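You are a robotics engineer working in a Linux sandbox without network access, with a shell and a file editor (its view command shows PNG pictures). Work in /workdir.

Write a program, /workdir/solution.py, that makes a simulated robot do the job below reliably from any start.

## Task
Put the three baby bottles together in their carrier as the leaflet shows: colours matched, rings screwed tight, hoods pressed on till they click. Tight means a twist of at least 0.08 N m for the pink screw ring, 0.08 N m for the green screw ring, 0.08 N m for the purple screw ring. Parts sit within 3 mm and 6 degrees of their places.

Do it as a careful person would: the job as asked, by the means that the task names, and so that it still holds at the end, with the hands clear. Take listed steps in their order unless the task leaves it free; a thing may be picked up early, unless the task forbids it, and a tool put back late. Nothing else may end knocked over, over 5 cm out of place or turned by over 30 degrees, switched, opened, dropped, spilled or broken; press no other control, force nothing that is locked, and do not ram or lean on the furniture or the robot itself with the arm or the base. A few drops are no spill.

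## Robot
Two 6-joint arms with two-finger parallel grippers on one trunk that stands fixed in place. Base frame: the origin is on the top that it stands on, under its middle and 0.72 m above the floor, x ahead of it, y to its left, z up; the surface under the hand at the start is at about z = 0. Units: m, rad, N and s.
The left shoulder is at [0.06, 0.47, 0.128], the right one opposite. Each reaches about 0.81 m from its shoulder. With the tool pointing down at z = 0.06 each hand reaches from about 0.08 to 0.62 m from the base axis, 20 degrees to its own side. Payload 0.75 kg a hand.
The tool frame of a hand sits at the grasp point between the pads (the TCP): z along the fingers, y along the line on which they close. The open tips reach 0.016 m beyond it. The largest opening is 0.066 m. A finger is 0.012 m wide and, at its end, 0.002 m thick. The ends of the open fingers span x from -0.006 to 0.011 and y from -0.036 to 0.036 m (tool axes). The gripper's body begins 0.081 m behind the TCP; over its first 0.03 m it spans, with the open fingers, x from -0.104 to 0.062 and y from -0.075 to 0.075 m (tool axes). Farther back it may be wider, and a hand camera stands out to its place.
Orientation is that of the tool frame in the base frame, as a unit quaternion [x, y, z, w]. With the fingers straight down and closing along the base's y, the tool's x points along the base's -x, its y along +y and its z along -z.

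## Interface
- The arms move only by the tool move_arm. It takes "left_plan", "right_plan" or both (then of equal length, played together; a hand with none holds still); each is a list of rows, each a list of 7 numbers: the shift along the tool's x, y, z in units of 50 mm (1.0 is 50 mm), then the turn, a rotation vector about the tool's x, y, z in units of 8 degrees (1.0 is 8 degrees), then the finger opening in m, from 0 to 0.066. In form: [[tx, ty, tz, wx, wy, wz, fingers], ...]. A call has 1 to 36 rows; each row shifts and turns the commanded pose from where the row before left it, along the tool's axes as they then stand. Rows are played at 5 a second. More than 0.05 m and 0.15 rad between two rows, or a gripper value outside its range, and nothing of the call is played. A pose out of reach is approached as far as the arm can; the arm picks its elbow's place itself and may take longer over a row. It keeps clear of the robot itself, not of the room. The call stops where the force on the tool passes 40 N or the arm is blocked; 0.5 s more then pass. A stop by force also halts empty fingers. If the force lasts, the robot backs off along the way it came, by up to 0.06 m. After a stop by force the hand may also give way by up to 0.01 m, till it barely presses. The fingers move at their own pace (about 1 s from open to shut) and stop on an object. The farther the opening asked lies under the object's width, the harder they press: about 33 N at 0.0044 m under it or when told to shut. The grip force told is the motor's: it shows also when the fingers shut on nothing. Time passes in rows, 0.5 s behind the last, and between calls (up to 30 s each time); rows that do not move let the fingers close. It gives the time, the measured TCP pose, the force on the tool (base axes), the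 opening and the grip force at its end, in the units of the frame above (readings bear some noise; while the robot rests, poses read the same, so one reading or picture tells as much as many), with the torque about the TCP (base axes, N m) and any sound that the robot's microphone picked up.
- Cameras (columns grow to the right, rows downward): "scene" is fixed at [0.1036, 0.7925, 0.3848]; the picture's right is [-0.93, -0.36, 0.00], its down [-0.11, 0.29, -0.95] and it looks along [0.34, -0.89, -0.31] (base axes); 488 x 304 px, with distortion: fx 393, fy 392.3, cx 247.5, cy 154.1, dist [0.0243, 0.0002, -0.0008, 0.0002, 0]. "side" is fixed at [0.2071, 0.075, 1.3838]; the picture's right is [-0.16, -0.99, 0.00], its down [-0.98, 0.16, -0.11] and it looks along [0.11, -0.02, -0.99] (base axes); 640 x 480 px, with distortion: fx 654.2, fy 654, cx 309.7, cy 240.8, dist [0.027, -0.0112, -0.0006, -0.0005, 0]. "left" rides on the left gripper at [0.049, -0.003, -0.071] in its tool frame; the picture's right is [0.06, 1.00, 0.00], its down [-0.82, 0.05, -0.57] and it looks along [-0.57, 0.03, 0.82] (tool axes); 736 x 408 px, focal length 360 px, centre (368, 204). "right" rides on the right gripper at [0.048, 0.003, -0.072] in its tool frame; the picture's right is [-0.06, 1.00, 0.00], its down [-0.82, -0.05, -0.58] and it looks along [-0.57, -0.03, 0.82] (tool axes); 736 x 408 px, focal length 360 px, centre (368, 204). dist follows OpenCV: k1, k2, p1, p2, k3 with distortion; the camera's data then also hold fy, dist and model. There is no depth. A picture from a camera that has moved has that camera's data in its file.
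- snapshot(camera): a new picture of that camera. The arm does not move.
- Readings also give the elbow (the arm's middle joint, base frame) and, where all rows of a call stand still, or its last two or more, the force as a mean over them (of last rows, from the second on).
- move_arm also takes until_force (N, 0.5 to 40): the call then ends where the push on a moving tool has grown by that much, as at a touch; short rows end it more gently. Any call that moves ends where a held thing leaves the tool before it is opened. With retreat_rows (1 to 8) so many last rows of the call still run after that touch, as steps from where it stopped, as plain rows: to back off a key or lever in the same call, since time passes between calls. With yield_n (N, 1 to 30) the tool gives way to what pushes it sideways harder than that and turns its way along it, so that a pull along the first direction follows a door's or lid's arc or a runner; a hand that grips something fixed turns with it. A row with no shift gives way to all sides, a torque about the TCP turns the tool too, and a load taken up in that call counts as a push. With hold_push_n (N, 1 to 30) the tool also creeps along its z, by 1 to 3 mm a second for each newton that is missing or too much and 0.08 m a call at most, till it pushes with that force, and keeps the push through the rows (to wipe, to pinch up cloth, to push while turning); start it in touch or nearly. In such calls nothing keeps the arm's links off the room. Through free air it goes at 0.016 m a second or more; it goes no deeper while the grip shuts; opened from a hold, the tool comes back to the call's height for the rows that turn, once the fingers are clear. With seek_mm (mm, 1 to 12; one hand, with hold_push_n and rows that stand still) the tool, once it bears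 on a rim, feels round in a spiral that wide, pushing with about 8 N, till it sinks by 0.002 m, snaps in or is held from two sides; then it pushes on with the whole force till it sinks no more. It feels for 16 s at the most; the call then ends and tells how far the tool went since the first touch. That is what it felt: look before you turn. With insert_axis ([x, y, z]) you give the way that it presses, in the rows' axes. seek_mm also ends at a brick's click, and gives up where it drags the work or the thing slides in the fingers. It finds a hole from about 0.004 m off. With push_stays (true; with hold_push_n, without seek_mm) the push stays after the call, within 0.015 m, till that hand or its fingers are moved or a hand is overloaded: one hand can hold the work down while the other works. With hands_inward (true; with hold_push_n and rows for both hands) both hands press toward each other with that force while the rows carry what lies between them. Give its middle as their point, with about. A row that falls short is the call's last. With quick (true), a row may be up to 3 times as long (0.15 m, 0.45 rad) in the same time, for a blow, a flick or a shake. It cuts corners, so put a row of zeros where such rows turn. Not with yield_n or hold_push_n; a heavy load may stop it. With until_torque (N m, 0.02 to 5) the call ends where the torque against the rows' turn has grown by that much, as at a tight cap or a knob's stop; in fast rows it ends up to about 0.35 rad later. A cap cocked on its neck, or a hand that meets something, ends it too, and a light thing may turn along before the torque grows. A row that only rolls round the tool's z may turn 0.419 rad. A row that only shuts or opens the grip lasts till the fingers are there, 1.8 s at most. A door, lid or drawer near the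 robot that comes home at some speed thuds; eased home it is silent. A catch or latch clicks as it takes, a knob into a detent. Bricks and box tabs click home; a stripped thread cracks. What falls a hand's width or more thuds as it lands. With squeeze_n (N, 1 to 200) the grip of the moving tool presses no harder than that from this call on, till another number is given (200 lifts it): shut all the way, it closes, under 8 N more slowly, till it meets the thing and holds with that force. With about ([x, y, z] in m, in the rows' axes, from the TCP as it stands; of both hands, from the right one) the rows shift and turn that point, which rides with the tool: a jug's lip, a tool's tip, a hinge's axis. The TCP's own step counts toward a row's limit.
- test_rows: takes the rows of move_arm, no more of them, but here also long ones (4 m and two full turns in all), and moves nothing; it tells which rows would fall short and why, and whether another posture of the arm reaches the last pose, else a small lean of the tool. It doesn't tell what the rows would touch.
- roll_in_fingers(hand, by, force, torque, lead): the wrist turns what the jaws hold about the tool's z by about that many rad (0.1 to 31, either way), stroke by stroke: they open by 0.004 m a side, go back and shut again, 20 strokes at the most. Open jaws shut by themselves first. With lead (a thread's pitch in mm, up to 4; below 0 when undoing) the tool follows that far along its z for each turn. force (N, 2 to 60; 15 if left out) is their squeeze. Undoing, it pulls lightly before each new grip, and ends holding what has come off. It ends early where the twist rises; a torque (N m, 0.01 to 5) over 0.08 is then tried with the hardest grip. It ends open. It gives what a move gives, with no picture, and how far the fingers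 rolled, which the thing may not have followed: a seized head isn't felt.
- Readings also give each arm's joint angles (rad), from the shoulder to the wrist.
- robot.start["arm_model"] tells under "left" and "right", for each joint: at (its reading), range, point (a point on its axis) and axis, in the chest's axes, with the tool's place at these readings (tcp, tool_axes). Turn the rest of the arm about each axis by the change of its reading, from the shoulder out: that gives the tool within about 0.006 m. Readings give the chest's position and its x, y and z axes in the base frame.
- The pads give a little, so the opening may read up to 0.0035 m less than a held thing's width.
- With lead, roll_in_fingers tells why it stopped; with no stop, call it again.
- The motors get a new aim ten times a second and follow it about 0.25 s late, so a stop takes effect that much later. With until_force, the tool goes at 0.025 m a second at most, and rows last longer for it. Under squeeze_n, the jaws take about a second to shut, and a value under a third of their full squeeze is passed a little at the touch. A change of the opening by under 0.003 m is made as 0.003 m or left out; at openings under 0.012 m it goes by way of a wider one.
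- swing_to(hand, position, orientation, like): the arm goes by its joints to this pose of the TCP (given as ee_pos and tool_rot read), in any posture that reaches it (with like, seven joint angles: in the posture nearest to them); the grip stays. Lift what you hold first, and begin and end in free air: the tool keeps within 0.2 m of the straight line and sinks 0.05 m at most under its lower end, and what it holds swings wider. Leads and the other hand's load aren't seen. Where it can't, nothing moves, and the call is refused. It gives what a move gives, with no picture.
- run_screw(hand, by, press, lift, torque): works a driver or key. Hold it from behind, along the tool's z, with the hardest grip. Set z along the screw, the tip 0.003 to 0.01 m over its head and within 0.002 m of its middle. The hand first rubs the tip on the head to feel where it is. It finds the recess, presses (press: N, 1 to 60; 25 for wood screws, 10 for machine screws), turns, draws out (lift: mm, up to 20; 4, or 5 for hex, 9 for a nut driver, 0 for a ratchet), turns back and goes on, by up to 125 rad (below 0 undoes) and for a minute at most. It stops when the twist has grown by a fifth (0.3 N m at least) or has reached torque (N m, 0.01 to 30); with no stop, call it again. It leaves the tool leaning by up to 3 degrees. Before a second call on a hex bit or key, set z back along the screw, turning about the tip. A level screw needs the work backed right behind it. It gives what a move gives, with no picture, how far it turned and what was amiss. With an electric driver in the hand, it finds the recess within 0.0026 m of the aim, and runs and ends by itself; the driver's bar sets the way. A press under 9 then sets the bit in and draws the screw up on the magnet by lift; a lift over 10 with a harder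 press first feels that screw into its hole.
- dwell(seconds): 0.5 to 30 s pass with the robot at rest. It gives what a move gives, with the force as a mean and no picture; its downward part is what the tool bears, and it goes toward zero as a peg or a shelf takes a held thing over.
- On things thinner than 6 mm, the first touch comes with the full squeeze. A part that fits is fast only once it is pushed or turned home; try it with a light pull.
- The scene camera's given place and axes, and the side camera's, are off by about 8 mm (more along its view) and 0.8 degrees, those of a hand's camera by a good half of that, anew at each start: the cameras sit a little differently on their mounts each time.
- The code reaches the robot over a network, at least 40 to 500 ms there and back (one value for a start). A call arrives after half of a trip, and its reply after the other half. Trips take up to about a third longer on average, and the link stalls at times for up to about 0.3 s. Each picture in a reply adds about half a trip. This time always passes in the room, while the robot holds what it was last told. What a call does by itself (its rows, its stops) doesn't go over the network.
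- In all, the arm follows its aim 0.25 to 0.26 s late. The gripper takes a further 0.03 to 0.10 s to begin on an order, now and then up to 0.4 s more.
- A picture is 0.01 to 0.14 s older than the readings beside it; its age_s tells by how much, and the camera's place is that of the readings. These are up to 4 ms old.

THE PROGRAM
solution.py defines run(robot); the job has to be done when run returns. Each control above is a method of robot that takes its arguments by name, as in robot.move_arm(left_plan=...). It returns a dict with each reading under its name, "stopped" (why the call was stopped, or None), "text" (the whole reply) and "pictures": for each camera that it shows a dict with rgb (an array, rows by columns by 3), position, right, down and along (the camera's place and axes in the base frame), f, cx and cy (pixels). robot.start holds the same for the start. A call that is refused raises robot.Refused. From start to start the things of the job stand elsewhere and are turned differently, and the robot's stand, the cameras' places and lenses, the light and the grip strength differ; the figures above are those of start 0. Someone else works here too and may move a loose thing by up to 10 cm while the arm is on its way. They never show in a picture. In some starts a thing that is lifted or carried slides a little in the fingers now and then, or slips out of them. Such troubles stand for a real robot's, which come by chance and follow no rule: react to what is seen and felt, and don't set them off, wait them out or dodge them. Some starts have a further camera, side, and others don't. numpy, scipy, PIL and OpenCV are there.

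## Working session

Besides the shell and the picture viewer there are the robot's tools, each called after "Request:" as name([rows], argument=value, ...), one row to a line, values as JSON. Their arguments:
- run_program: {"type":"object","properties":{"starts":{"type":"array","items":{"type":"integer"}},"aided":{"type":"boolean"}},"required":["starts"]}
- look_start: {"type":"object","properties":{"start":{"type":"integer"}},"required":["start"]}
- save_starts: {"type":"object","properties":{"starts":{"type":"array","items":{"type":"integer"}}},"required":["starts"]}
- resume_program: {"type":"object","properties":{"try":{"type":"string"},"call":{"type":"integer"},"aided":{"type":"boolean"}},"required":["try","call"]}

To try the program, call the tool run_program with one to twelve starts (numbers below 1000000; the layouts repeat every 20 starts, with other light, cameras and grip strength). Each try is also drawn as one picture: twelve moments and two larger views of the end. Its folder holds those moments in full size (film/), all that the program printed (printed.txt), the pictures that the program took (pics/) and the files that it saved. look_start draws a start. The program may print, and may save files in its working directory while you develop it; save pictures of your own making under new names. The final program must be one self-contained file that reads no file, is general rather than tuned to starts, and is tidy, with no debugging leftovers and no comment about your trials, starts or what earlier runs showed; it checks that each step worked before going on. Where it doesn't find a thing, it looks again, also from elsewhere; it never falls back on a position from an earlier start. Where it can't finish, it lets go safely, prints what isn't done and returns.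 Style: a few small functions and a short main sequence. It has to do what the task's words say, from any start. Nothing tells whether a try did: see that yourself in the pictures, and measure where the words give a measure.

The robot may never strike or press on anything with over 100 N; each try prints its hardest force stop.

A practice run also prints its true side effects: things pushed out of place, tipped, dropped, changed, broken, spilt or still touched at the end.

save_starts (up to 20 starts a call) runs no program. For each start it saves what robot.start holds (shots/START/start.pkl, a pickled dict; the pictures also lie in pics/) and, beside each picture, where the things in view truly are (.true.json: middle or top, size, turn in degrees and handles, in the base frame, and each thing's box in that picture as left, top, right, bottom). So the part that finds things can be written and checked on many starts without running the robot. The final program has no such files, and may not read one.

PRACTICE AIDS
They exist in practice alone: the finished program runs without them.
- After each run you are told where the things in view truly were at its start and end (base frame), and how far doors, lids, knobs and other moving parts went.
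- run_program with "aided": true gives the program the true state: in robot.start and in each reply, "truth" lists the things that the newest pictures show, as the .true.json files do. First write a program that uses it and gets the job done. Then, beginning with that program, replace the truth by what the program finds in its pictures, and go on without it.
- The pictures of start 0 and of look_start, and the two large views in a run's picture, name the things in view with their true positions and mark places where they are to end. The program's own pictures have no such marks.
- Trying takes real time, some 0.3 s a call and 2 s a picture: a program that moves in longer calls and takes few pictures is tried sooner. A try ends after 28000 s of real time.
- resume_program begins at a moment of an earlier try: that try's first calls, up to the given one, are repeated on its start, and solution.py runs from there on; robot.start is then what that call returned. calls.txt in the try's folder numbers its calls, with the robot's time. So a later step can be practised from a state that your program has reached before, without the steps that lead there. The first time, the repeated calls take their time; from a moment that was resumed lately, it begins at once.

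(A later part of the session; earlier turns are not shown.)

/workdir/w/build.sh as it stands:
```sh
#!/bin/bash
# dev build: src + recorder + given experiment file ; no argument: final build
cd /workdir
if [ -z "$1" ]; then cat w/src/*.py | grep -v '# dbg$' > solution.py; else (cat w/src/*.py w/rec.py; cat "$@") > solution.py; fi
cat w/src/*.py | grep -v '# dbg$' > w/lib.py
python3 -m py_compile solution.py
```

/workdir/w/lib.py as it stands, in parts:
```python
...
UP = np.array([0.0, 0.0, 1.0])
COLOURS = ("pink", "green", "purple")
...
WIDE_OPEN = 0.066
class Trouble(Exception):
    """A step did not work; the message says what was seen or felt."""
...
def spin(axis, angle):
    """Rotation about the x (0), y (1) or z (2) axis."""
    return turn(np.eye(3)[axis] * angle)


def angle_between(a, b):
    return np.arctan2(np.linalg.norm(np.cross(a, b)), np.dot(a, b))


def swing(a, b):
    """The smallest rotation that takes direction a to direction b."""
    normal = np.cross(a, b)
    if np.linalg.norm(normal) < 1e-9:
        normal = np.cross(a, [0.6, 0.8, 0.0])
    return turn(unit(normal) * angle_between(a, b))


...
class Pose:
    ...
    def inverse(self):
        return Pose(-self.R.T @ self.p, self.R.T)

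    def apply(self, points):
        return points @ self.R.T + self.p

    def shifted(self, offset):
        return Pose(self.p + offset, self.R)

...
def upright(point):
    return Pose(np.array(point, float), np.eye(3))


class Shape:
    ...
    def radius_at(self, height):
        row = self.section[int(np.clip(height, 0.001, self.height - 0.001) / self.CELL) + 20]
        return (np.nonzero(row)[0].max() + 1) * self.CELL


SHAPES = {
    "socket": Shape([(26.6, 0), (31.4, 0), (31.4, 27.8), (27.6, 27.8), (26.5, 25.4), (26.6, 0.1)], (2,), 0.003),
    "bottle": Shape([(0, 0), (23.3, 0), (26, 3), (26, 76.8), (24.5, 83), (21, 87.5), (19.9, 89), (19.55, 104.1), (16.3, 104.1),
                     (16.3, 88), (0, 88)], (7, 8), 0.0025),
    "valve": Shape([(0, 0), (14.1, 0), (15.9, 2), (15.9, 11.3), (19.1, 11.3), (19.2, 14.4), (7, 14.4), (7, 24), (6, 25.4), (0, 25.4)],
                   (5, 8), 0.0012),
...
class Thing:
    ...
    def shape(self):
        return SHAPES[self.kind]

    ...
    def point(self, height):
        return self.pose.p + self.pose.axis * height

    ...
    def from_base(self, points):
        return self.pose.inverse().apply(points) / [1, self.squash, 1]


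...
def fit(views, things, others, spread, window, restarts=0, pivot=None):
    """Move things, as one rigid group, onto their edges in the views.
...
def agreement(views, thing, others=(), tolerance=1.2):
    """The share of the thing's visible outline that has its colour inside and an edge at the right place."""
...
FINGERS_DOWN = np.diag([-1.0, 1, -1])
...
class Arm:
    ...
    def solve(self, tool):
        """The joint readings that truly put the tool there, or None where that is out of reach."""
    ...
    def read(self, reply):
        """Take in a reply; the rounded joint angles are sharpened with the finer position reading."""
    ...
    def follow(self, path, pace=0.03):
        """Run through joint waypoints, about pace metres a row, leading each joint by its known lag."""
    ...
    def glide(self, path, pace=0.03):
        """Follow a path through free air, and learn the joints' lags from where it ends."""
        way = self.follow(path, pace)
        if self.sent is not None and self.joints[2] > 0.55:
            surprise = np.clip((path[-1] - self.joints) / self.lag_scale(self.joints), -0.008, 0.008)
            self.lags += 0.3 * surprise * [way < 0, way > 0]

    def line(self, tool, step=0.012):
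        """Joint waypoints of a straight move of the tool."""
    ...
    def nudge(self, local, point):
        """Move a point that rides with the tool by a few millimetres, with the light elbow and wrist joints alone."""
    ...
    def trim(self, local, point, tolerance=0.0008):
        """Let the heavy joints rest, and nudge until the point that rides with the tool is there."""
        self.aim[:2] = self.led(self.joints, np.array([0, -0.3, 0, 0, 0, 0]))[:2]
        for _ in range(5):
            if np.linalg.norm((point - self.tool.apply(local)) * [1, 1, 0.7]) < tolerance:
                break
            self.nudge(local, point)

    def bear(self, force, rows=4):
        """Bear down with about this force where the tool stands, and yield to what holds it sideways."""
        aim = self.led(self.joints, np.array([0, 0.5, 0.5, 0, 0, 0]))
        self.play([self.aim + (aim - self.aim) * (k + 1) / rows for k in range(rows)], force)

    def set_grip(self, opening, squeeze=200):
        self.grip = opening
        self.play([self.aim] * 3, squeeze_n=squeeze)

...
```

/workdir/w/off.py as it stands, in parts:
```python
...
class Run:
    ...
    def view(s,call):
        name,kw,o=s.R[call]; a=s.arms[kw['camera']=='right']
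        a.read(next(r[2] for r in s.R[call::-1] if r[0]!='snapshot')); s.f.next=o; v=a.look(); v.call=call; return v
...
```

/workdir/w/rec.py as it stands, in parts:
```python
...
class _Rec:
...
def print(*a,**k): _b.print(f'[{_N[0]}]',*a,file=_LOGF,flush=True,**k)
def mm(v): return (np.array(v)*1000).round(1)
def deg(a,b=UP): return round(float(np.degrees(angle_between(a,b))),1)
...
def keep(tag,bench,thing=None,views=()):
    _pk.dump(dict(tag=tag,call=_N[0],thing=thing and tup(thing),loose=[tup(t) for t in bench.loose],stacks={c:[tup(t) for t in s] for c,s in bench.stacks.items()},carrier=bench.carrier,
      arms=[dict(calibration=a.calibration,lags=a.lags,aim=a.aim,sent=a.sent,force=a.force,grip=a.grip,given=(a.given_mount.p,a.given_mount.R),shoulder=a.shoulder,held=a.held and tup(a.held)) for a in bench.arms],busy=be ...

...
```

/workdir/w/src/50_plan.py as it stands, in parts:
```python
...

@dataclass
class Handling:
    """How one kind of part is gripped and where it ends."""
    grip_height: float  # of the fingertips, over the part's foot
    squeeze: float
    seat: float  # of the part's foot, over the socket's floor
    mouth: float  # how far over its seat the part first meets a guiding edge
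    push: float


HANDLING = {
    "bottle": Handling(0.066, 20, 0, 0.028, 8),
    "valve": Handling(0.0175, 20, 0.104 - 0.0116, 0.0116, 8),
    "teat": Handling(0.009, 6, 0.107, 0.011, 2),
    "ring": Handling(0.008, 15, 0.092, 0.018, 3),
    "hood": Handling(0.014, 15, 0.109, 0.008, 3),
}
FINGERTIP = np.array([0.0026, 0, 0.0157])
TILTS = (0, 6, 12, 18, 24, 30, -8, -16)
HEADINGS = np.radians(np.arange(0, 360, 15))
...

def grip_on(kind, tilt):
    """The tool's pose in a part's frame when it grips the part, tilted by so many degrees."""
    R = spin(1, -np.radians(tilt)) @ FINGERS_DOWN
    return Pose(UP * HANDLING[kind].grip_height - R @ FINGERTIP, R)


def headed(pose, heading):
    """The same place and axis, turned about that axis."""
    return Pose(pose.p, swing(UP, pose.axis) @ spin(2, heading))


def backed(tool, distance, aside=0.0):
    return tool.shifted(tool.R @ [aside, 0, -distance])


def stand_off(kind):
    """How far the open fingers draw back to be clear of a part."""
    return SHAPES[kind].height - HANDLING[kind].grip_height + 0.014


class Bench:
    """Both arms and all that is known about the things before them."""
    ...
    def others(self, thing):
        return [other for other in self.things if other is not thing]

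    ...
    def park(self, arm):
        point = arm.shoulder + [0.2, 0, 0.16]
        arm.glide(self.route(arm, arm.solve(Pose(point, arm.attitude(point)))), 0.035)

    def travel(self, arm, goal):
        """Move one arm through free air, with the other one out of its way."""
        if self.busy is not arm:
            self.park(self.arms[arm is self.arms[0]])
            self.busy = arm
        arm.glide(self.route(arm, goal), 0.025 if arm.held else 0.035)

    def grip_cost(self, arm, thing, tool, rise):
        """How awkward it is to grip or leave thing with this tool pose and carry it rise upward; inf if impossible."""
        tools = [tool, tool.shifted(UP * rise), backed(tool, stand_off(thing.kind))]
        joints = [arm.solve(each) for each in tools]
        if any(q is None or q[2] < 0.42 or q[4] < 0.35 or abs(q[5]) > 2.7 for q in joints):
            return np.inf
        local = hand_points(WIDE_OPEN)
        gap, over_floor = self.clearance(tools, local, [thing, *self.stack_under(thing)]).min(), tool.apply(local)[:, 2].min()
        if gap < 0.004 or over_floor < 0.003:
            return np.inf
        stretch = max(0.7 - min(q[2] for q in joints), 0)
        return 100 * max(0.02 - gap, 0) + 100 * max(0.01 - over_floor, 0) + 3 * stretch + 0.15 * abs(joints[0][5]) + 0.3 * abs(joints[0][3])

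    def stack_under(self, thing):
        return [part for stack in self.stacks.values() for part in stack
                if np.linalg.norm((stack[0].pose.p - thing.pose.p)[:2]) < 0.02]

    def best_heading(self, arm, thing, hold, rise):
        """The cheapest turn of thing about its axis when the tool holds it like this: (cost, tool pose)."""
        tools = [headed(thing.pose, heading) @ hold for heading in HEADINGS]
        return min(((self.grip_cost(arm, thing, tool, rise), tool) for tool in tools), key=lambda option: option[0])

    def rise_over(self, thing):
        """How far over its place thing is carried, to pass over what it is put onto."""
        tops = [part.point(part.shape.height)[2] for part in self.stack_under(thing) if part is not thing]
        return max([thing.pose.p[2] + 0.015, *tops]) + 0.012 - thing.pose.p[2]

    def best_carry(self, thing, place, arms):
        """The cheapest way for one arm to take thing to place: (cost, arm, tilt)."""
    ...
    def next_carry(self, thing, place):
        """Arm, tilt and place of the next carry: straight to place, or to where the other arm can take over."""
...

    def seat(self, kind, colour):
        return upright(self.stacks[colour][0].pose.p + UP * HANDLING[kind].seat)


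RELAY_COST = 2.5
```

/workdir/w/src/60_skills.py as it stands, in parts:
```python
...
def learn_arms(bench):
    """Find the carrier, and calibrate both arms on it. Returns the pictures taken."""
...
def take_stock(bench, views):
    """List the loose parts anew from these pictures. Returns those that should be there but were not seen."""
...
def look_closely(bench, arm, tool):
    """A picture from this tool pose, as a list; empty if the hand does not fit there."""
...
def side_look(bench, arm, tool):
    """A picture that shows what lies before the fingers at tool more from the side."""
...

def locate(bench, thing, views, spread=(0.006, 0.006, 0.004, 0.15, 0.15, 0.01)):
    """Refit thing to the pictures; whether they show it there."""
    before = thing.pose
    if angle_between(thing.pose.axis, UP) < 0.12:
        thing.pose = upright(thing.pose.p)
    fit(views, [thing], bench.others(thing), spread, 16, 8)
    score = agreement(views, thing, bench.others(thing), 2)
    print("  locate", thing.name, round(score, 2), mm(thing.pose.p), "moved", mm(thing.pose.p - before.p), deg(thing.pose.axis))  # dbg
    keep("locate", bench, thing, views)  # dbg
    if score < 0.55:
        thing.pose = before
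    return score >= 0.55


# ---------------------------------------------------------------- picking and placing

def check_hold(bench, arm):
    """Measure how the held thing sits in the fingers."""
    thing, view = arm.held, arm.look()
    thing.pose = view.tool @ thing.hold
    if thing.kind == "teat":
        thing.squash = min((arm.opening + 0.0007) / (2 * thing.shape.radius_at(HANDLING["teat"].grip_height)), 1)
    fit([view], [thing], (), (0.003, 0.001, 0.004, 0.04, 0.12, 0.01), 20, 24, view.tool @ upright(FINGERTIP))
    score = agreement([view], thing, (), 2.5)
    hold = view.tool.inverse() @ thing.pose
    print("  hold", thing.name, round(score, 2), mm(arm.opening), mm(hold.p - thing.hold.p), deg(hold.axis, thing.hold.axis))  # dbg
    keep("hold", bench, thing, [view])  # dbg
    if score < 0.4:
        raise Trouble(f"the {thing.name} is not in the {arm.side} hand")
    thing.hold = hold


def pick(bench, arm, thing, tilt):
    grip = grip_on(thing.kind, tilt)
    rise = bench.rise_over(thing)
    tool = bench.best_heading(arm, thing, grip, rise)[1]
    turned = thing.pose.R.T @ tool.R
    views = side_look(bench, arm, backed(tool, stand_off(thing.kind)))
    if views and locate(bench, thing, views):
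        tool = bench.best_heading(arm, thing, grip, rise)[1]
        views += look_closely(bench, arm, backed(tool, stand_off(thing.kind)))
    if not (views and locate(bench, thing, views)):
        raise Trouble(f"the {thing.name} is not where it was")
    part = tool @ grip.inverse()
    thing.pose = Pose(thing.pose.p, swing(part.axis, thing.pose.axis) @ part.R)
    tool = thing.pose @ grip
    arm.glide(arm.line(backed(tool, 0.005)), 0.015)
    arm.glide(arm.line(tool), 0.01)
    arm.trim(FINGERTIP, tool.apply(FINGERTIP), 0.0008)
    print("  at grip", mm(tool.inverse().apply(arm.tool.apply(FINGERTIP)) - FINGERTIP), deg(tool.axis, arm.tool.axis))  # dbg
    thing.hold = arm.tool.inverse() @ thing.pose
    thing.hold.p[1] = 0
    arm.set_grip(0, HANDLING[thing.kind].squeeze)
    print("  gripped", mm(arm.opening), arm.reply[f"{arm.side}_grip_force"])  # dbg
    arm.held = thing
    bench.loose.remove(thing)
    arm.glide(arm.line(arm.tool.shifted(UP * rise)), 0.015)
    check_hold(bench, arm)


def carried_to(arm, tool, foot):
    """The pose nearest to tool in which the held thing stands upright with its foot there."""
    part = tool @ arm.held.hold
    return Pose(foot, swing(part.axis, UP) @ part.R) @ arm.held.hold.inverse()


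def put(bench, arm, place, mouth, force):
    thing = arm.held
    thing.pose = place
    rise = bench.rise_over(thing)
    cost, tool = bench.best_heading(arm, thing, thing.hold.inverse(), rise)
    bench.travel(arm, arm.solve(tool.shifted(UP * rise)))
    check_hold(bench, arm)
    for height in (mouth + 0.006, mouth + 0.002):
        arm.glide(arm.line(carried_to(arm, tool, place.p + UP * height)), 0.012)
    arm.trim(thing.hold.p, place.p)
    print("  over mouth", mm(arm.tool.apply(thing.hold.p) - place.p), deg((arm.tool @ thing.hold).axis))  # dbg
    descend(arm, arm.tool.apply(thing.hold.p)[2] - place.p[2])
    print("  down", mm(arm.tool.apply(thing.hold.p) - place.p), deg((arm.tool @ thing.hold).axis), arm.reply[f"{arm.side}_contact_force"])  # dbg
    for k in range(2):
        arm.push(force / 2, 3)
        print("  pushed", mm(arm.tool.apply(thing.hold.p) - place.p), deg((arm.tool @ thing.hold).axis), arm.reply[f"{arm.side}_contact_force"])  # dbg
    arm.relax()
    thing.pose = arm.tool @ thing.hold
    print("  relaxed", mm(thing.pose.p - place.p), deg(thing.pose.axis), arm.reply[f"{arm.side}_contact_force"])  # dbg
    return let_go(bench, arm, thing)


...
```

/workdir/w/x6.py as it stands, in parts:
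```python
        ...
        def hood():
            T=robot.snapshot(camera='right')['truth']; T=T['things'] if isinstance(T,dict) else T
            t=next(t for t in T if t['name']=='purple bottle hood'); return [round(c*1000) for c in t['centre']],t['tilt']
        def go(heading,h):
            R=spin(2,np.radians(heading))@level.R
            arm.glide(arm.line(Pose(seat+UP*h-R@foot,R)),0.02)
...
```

```bash
cd /workdir/w
python3 - <<'E'
p='src/50_plan.py'; s=open(p).read()
a=s.index('@dataclass\nclass Handling'); b=s.index('FINGERTIP = ')
s=s[:a]+'''@dataclass
class Handling:
    """How one kind of part is gripped and put in."""
    grip_height: float  # of the fingertips, over the part's foot
    squeeze: float
    seat: float  # of the part's foot, over the socket's floor
    mouth: float  # how far over its seat the part may first meet an edge
    rest: float  # how far over its seat it rests until it is screwed or pressed home
    push: float


HANDLING = {
    "bottle": Handling(0.066, 20, 0, 0.028, 0, 8),
    "valve": Handling(0.0175, 20, 0.0928, 0.0113, 0, 8),
    "teat": Handling(0.009, 5, 0.107, 0.011, 0, 2),
    "ring": Handling(0.008, 30, 0.0938, 0.0166, 0.005, 5),
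    "hood": Handling(0.014, 15, 0.11, 0.0065, 0.0017, 0),
}
'''+s[b:]
s=s.replace('''def grip_on(kind, tilt):
    """The tool's pose in a part's frame when it grips the part, tilted by so many degrees."""
    R = spin(1, -np.radians(tilt)) @ FINGERS_DOWN
    return Pose(UP * HANDLING[kind].grip_height - R @ FINGERTIP, R)
''','''def grip_at(height, tilt, tip=FINGERTIP):
    """The tool's pose in a part's frame with its tip on the part's axis, tilted by so many degrees."""
    R = spin(1, -np.radians(tilt)) @ FINGERS_DOWN
    return Pose(UP * height - R @ tip, R)


def grip_on(kind, tilt):
    return grip_at(HANDLING[kind].grip_height, tilt)
''')
s=s.replace('''def stand_off(kind):
    """How far the open fingers draw back to be clear of a part."""
    return SHAPES[kind].height - HANDLING[kind].grip_height + 0.014
''','''def drawn_back(tool, thing):
    """The tool, drawn back along its fingers until they are clear of thing."""
    height = thing.from_base(tool.apply(FINGERTIP))[2]
    return backed(tool, thing.shape.height - height + 0.014)
''')
s=s.replace("backed(tool, stand_off(thing.kind))]","drawn_back(tool, thing)]")
a=s.index('    def seat(self')
s=s[:a]+'''    def seat(self, kind, colour):
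        return upright(self.stacks[colour][0].pose.p + UP * HANDLING[kind].seat)

    def lacking(self, kind):
        """The colours of the sockets that have no part of this kind yet."""
        return [colour for colour in COLOURS if all(part.kind != kind for part in self.stacks[colour])]

    def next_part(self, kind):
        """The loose part to fit next and its socket's colour, from the easiest pairing of parts and sockets."""
        colours, parts = self.lacking(kind), [thing for thing in self.loose if thing.kind == kind]
        costs = {(part, colour): min(self.best_carry(part, self.seat(kind, colour), self.arms)[0], 2 * RELAY_COST)
                 for part in parts for colour in colours if part.colour == colour or part.colour not in COLOURS}
        if not costs:
            raise Trouble(f"no {kind} for the {colours[0]} socket is to be seen")
        for (part, colour) in costs:
            costs[part, colour] -= 3 * RELAY_COST * (self.stacks[colour][0] in self.stack_under(part))
        pairings = [[pair for pair in zip(parts, order) if pair in costs] for order in itertools.permutations(colours)]
        return min(min(pairings, key=lambda pairs: (-len(pairs), sum(map(costs.get, pairs)))), key=costs.get)


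RELAY_COST = 2.5
'''
open(p,'w').write(s)

p='src/60_skills.py'; s=open(p).read()
s=s[:s.index('# ---------------------------------------------------------------- picking and placing')]
a=s.index('def locate(')
s=s[:a]+'''def locate(bench, thing, views, spread=(0.006, 0.006, 0.004, 0.15, 0.15, 0.01)):
    """Refit thing to the pictures; whether they show it there."""
    before = thing.pose
    if angle_between(thing.pose.axis, UP) < 0.12:
        thing.pose = upright(thing.pose.p)
    fit(views, [thing], bench.others(thing), spread, 16, 8)
    score = agreement(views, thing, bench.others(thing), 2)
    print("  locate", thing.name, round(score, 2), mm(thing.pose.p), "moved", mm(thing.pose.p - before.p), deg(thing.pose.axis))  # dbg
    keep("locate", bench, thing, views)  # dbg
    if score < 0.55:
        thing.pose = before
    return score >= 0.55


def look_back_at(bench, arm, thing):
    """Draw the open fingers back from thing, and see where it is."""
    tool = drawn_back(arm.tool, thing)
    arm.glide(arm.line(tool), 0.015)
    if not locate(bench, thing, [arm.look()] + side_look(bench, arm, tool)):
        raise Trouble(f"the {thing.name} is not where it was left")
'''
open(p,'w').write(s)
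E
cat > src/70_handle.py <<'E'


# ---------------------------------------------------------------- picking and placing

def check_hold(bench, arm, view):
    """Measure how the held thing sits in the fingers."""
    thing = arm.held
    if thing.kind == "teat":
        thing.squash = min((arm.opening + 0.0007) / (2 * thing.shape.radius_at(HANDLING["teat"].grip_height)), 1)
    thing.pose = view.tool @ thing.hold
    fit([view], [thing], bench.things, (0.003, 0.001, 0.004, 0.04, 0.12, 0.01), 20, 24, view.tool @ upright(FINGERTIP))
    score = agreement([view], thing, bench.things, 2.5)
    hold = view.tool.inverse() @ thing.pose
    print("  hold", thing.name, round(score, 2), mm(arm.opening), mm(hold.p - thing.hold.p), deg(hold.axis, thing.hold.axis))  # dbg
    keep("hold", bench, thing, [view])  # dbg
    if score < 0.4 or arm.opening < 0.005:
        raise Trouble(f"the {thing.name} is not in the {arm.side} hand")
    thing.hold = hold


def reach_in(arm, tool, tip=FINGERTIP):
    """Move the open fingers straight to tool, and exactly so at their tip."""
    arm.glide(arm.line(backed(tool, 0.005)), 0.015)
    arm.glide(arm.line(tool), 0.01)
    arm.trim(tip, tool.apply(tip))
    print("  at grip", mm(tool.inverse().apply(arm.tool.apply(tip)) - tip), deg(tool.axis, arm.tool.axis))  # dbg


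def pick(bench, arm, thing, tilt):
    """Look at thing from close by, grip it and lift it clear."""
    grip, rise, views = grip_on(thing.kind, tilt), bench.rise_over(thing), []
    for look in (side_look, look_closely):
        tool = bench.best_heading(arm, thing, grip, rise)[1]
        views += look(bench, arm, drawn_back(tool, thing))
        if not (views and locate(bench, thing, views)):
            raise Trouble(f"the {thing.name} is not where it was")
    part = tool @ grip.inverse()
    thing.pose = Pose(thing.pose.p, swing(part.axis, thing.pose.axis) @ part.R)
    reach_in(arm, thing.pose @ grip)
    thing.hold = arm.tool.inverse() @ thing.pose
    thing.hold.p[1] = 0
    arm.set_grip(0, HANDLING[thing.kind].squeeze)
    print("  gripped", mm(arm.opening), arm.reply[f"{arm.side}_grip_force"])  # dbg
    arm.held = thing
    bench.loose.remove(thing)
    arm.glide(arm.line(arm.tool.shifted(UP * rise)), 0.015)
    check_hold(bench, arm, arm.look())


def carried_to(arm, tool, foot):
    """The pose nearest to tool in which the held thing stands upright with its foot there."""
    part = tool @ arm.held.hold
    return Pose(foot, swing(part.axis, UP) @ part.R) @ arm.held.hold.inverse()


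def sight_stack(bench, arm, view, stack):
    """Where the next part has to go, as one picture of a socket's contents shows it: (x, y)."""
    parts = stack[-2:] if len(stack) > 2 else stack[-1:]
    before = parts[-1].pose.p  # dbg
    for part in parts:
        fit([view], [part], [arm.held, *bench.others(part)], (0.003, 0.003, 0.0005, 0.01, 0.01, 0.01), 8)
    score = agreement([view], stack[-1], [arm.held, *bench.others(stack[-1])], 2)
    print("  stack", stack[-1].name, round(score, 2), mm(parts[-1].pose.p - before))  # dbg
    keep("stack", bench, stack[-1], [view])  # dbg
    if score < 0.4:
        raise Trouble(f"the {stack[-1].name} is not where it was")
    top = stack[-1]
    mouths = [top.point(top.shape.height)] + [stack[-2].middle] * (top.kind == "teat")
    return np.mean(mouths, 0)[:2]


def bring_over(bench, arm, place, stack=()):
    """Carry the held thing over place, and check it and the stack there. Returns the tool pose that sets it down."""
    thing = arm.held
    thing.pose = place
    rise = bench.rise_over(thing)
    cost, tool = bench.best_heading(arm, thing, thing.hold.inverse(), rise)
    if cost == np.inf:
        raise Trouble(f"the {arm.side} hand cannot set the {thing.name} down there")
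    above = tool.shifted(UP * rise)
    beside = sorted((above.shifted(above.R[:, 1] * side) for side in (0.05, -0.05)), key=lambda pose: np.linalg.norm(pose.p - arm.tool.p))
    for pose in [*beside, *(pose.shifted(UP * 0.03) for pose in beside), backed(above, 0, 0.06)] if stack else []:
        views = look_closely(bench, arm, pose)
        if views:
            place = upright(np.r_[sight_stack(bench, arm, views[0], stack), place.p[2]])
            break
    bench.travel(arm, arm.solve(above))
    check_hold(bench, arm, arm.look())
    return carried_to(arm, tool, place.p)


def lower_to(arm, tool, height):
    """Bring the held thing's foot exactly this high over where tool sets it down."""
    arm.glide(arm.line(tool.shifted(UP * (height + 0.005))), 0.012)
    arm.glide(arm.line(tool.shifted(UP * (height + 0.001))), 0.012)
    arm.trim(arm.held.hold.p, tool.apply(arm.held.hold.p) + UP * height, 0.0006)
    print("  lowered", mm(arm.tool.apply(arm.held.hold.p) - tool.apply(arm.held.hold.p)), deg((arm.tool @ arm.held.hold).axis))  # dbg


def feel_in(arm, tool, inside):
    """Lower the held thing in small steps until it is inside; where it meets an edge, back off and try beside it."""
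    foot = arm.held.hold.p
    seat = tool.apply(foot)
    for attempt in range(8):
        target = seat + spin(2, 2.4 * attempt)[0] * 0.0006 * np.sqrt(attempt)
        height, gain = arm.tool.apply(foot)[2] - seat[2], 1
        if attempt:
            arm.trim(foot, target + UP * (height + 0.003))
            height = arm.tool.apply(foot)[2] - seat[2]
        while gain > 0.001:
            if height < inside:
                return
            arm.nudge(foot, target + UP * (height - 0.003))
            gain, height = height - (arm.tool.apply(foot)[2] - seat[2]), arm.tool.apply(foot)[2] - seat[2]
            print("    peck", attempt, mm(arm.tool.apply(foot) - seat))  # dbg
    raise Trouble(f"the {arm.held.name} does not go in")


def push_home(arm, tool, rest, force):
    """Lower the held thing to where it rests and push, the harder the longer it stays high."""
    arm.follow(arm.line(tool.shifted(UP * rest), 0.004), 0.005)
    for extra in (0, 0, 0.5, 1, 2):
        arm.bear(force * (1 + extra))
        gap = arm.tool.apply(arm.held.hold.p) - tool.apply(arm.held.hold.p)
        print("    push", arm.force, mm(gap), arm.reply[f"{arm.side}_contact_force"])  # dbg
        if gap[2] < rest + 0.0015:
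            break
    arm.bear(0)


def let_go(bench, arm):
    """Open the fingers, and count the thing as loose where it was."""
    thing = arm.held
    thing.pose = arm.tool @ thing.hold
    arm.held, thing.hold, thing.squash = None, None, 1
    bench.loose.append(thing)
    arm.set_grip(WIDE_OPEN)


def set_down(bench, arm, place):
    thing, tool = arm.held, bring_over(bench, arm, place)
    lower_to(arm, tool, 0.002)
    arm.nudge(thing.hold.p, place.p - UP * 0.0005)
    let_go(bench, arm)
    look_back_at(bench, arm, thing)


def insert(bench, arm, colour):
    """Put the held part onto the stack in this socket. A hood is let fall the last bit, which centres it."""
    thing, handling = arm.held, HANDLING[arm.held.kind]
    tool = bring_over(bench, arm, bench.seat(thing.kind, colour), bench.stacks[colour])
    if thing.kind == "hood":
        lower_to(arm, tool, handling.mouth + 0.0015)
    else:
        lower_to(arm, tool, handling.mouth + 0.003)
        feel_in(arm, tool, min(handling.mouth - 0.006, handling.rest + 0.003 + 0.02 * (thing.kind != "ring")))
        push_home(arm, tool, handling.rest, handling.push)
    let_go(bench, arm)
    thing.pose = upright(tool.apply(thing.pose.p @ np.zeros((3, 3)) + (arm.tool.inverse() @ thing.pose).p) + UP * handling.rest)
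    look_back_at(bench, arm, thing)


def offset_from_seat(bench, thing, colour):
    """How far thing is off its seat: sideways, upward and in tilt (degrees)."""
    gap = thing.pose.p - bench.seat(thing.kind, colour).p
    return np.hypot(*gap[:2]), gap[2], np.degrees(angle_between(thing.pose.axis, UP))


def is_seated(bench, thing, colour, over=0.0):
    aside, height, tilt = offset_from_seat(bench, thing, colour)
    print("  SEAT", thing.name, colour, mm([aside, height]), round(tilt, 1))  # dbg
    return aside < 0.004 and height < over + 0.002 and tilt < 4


# ---------------------------------------------------------------- screwing and pressing

ROLL_TIP = FINGERTIP * [0, 1, 1]
TIGHT = 0.125


def best_stroke(bench, ring):
    """The arm, grip and run of headings that turn the ring farthest with the least tilt of the hand."""
    options = []
    for arm, tilt in itertools.product(bench.arms, (0, 6, 9, 12, 15, 18)):
        grip = grip_at(0.01, tilt, ROLL_TIP)
        ahead = np.arctan2(*(ring.pose.p - arm.shoulder)[1::-1])
        for half in range(135 if tilt == 0 else 60, 29, -15):
            headings = ahead + np.radians(np.arange(half, -half - 1, -15))
            if all(bench.grip_cost(arm, ring, headed(ring.pose, heading) @ grip, 0) < np.inf for heading in headings):
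                options.append((half - 5 * tilt, arm, grip, headings))
                break
    if not options:
        raise Trouble(f"no hand can turn the {ring.name}")
    return max(options, key=lambda option: option[0])[1:]


def sweep(arm, place, grip, headings, pace=0.035):
    """Turn the hand about the upright axis at place, through these headings."""
    path = [arm.solve(headed(place, heading) @ grip) for heading in headings]
    if any(q is None for q in path):
        raise Trouble(f"the {arm.side} hand has no room to turn")
    arm.follow(path, pace)


def stroke(arm, place, grip, headings, force):
    """Grip the ring, turn it while bearing down so that the bottle holds still, and let go. Returns the twists felt."""
    arm.trim(ROLL_TIP, (place @ grip).apply(ROLL_TIP))
    arm.set_grip(0, HANDLING["ring"].squeeze)
    if arm.opening < 0.04:
        raise Trouble("the ring is not between the fingers")
    arm.bear(force)
    twists = []
    for part in np.array_split(headings[1:], max(len(headings) // 3, 3)):
        sunk = arm.tool.apply(ROLL_TIP)[2] - (place @ grip).apply(ROLL_TIP)[2]
        sweep(arm, place.shifted(UP * sunk), grip, part, 0.025)
        twists.append(arm.twist)
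        print("    turn", force, mm(arm.tool.apply(ROLL_TIP) - (place @ grip).apply(ROLL_TIP)), round(arm.twist, 2), arm.reply[f"{arm.side}_contact_force"], mm(arm.opening))  # dbg
    arm.bear(0)
    arm.set_grip(WIDE_OPEN)
    return twists


def screw_on(bench, ring, colour):
    """Screw the ring down until the twist, less the wrist's own friction, is well over what counts as tight."""
    place = upright(np.r_[ring.pose.p[:2], bench.seat("ring", colour).p[2]])
    arm, grip, headings = best_stroke(bench, replace(ring, pose=place))
    print("SCREW", arm.side, deg(grip.axis, -UP), len(headings))  # dbg
    tool = headed(place, headings[1]) @ grip
    bench.travel(arm, arm.solve(drawn_back(tool, bench.stacks[colour][-1])))
    reach_in(arm, tool, ROLL_TIP)
    frictions, twists, turned = [], [], 0
    while turned < 22:
        sweep(arm, place, grip, headings[1::-1] if turned == 0 else headings[::-1])
        frictions.append(-arm.twist)
        twists += stroke(arm, place, grip, headings, 14 if turned < 1 else 22 if turned < 14 else 29)
        turned += headings[0] - headings[-1]
        felt = np.array(twists[-3:]) - np.mean(frictions)
        print("  stroke", round(np.degrees(turned)), np.array(frictions), felt)  # dbg
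        if felt.mean() > TIGHT and felt.min() > 0.08:
            break
    ring.pose = place
    look_back_at(bench, arm, ring)
    if turned >= 22 or not is_seated(bench, ring, colour):
        raise Trouble(f"the {ring.name} does not get tight")


def press_on(bench, hood, colour):
    """Press on the hood's top with the shut fingers, harder and harder, until it clicks."""
    options = [(*bench.best_heading(arm, hood, grip_at(hood.shape.height, tilt), 0), arm, tilt) for arm in bench.arms for tilt in TILTS[:5]]
    cost, tool, arm, _ = min(options, key=lambda option: option[0] + (option[3] / 12) ** 2)
    if cost == np.inf:
        raise Trouble(f"no hand can press the {hood.name}")
    print("PRESS", arm.side, _)  # dbg
    top, snaps = tool.apply(FINGERTIP), arm.snaps
    bench.travel(arm, arm.solve(backed(tool, 0.014)))
    arm.set_grip(0, 15)
    arm.glide(arm.line(backed(tool, 0.005)), 0.01)
    arm.trim(FINGERTIP, top + UP * 0.003)
    for height in (0, -0.002):
        arm.nudge(FINGERTIP, top + UP * height)
    for force in range(8, 33, 4):
        arm.bear(force)
        print("    press", force, mm(arm.tool.apply(FINGERTIP) - top), arm.reply[f"{arm.side}_contact_force"])  # dbg
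        if arm.snaps > snaps:
            break
    arm.bear(0)
    arm.glide(arm.line(backed(tool, 0.014)), 0.015)
    arm.set_grip(WIDE_OPEN)
    look_back_at(bench, arm, hood)
    if arm.snaps == snaps or not is_seated(bench, hood, colour):
        raise Trouble(f"the {hood.name} did not click")


# ---------------------------------------------------------------- the job

def fit_part(bench, thing, colour):
    """Bring one part to its socket, by way of the mat if need be, and make it fast."""
    place = bench.seat(thing.kind, colour)
    for _ in range(6):
        if is_seated(bench, thing, colour, HANDLING[thing.kind].rest + 0.001):
            break
        cost, arm, tilt, goal = bench.next_carry(thing, place)
        print("CARRY", thing.name, "to", colour, arm.side, tilt, round(cost, 1), "direct" if goal is place else mm(goal.p))  # dbg
        pick(bench, arm, thing, tilt)
        if goal is place:
            insert(bench, arm, colour)
        else:
            set_down(bench, arm, goal)
    else:
        raise Trouble(f"the {thing.name} does not sit right")
    keep("step", bench)  # dbg
    if thing.kind == "ring":
        screw_on(bench, thing, colour)
    if thing.kind == "hood":
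        press_on(bench, thing, colour)
    bench.loose.remove(thing)
    bench.stacks[colour].append(thing)
E
python3 - <<'E'
p='/workdir/w/src/70_handle.py'; s=open(p).read()
s=s.replace('''    let_go(bench, arm)
    thing.pose = upright(tool.apply(thing.pose.p @ np.zeros((3, 3)) + (arm.tool.inverse() @ thing.pose).p) + UP * handling.rest)
''','''    resting = upright(tool.apply(thing.hold.p) + UP * handling.rest)
    let_go(bench, arm)
    thing.pose = resting
''')
open(p,'w').write(s)
E
cat > x1.py <<'E'

def run(robot):
    robot=_Rec(robot); bench=Bench(robot)
    try:
        print(take_stock(bench,learn_arms(bench)))
        for kind in HANDLING:
            while bench.lacking(kind):
                keep('step',bench); fit_part(bench,*bench.next_part(kind))
        keep('step',bench)
        for arm in bench.arms: bench.park(arm)
        print('DONE')
    except Exception: print(traceback.format_exc())
E
./build.sh w/x1.py; grep -n "stand_off\|aim_known" src/*.py
```

```text
(no output)
```

```bash
cd /workdir/w; wc -l src/*.py; cat build.sh; cat x1.py
```

```text
  191 src/10_geom.py
  283 src/20_vision.py
  204 src/30_arm.py
  125 src/40_calib.py
  222 src/50_plan.py
  114 src/60_skills.py
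  298 src/70_handle.py
 1437 total
#!/bin/bash
# dev build: src + recorder + given experiment file ; no argument: final build
cd /workdir
if [ -z "$1" ]; then cat w/src/*.py | grep -v '# dbg$' > solution.py; else (cat w/src/*.py w/rec.py; cat "$@") > solution.py; fi
cat w/src/*.py | grep -v '# dbg$' > w/lib.py
python3 -m py_compile solution.py

def run(robot):
    robot=_Rec(robot); bench=Bench(robot)
    try:
        print(take_stock(bench,learn_arms(bench)))
        for kind in HANDLING:
            while bench.lacking(kind):
                keep('step',bench); fit_part(bench,*bench.next_part(kind))
        keep('step',bench)
        for arm in bench.arms: bench.park(arm)
        print('DONE')
    except Exception: print(traceback.format_exc())
```

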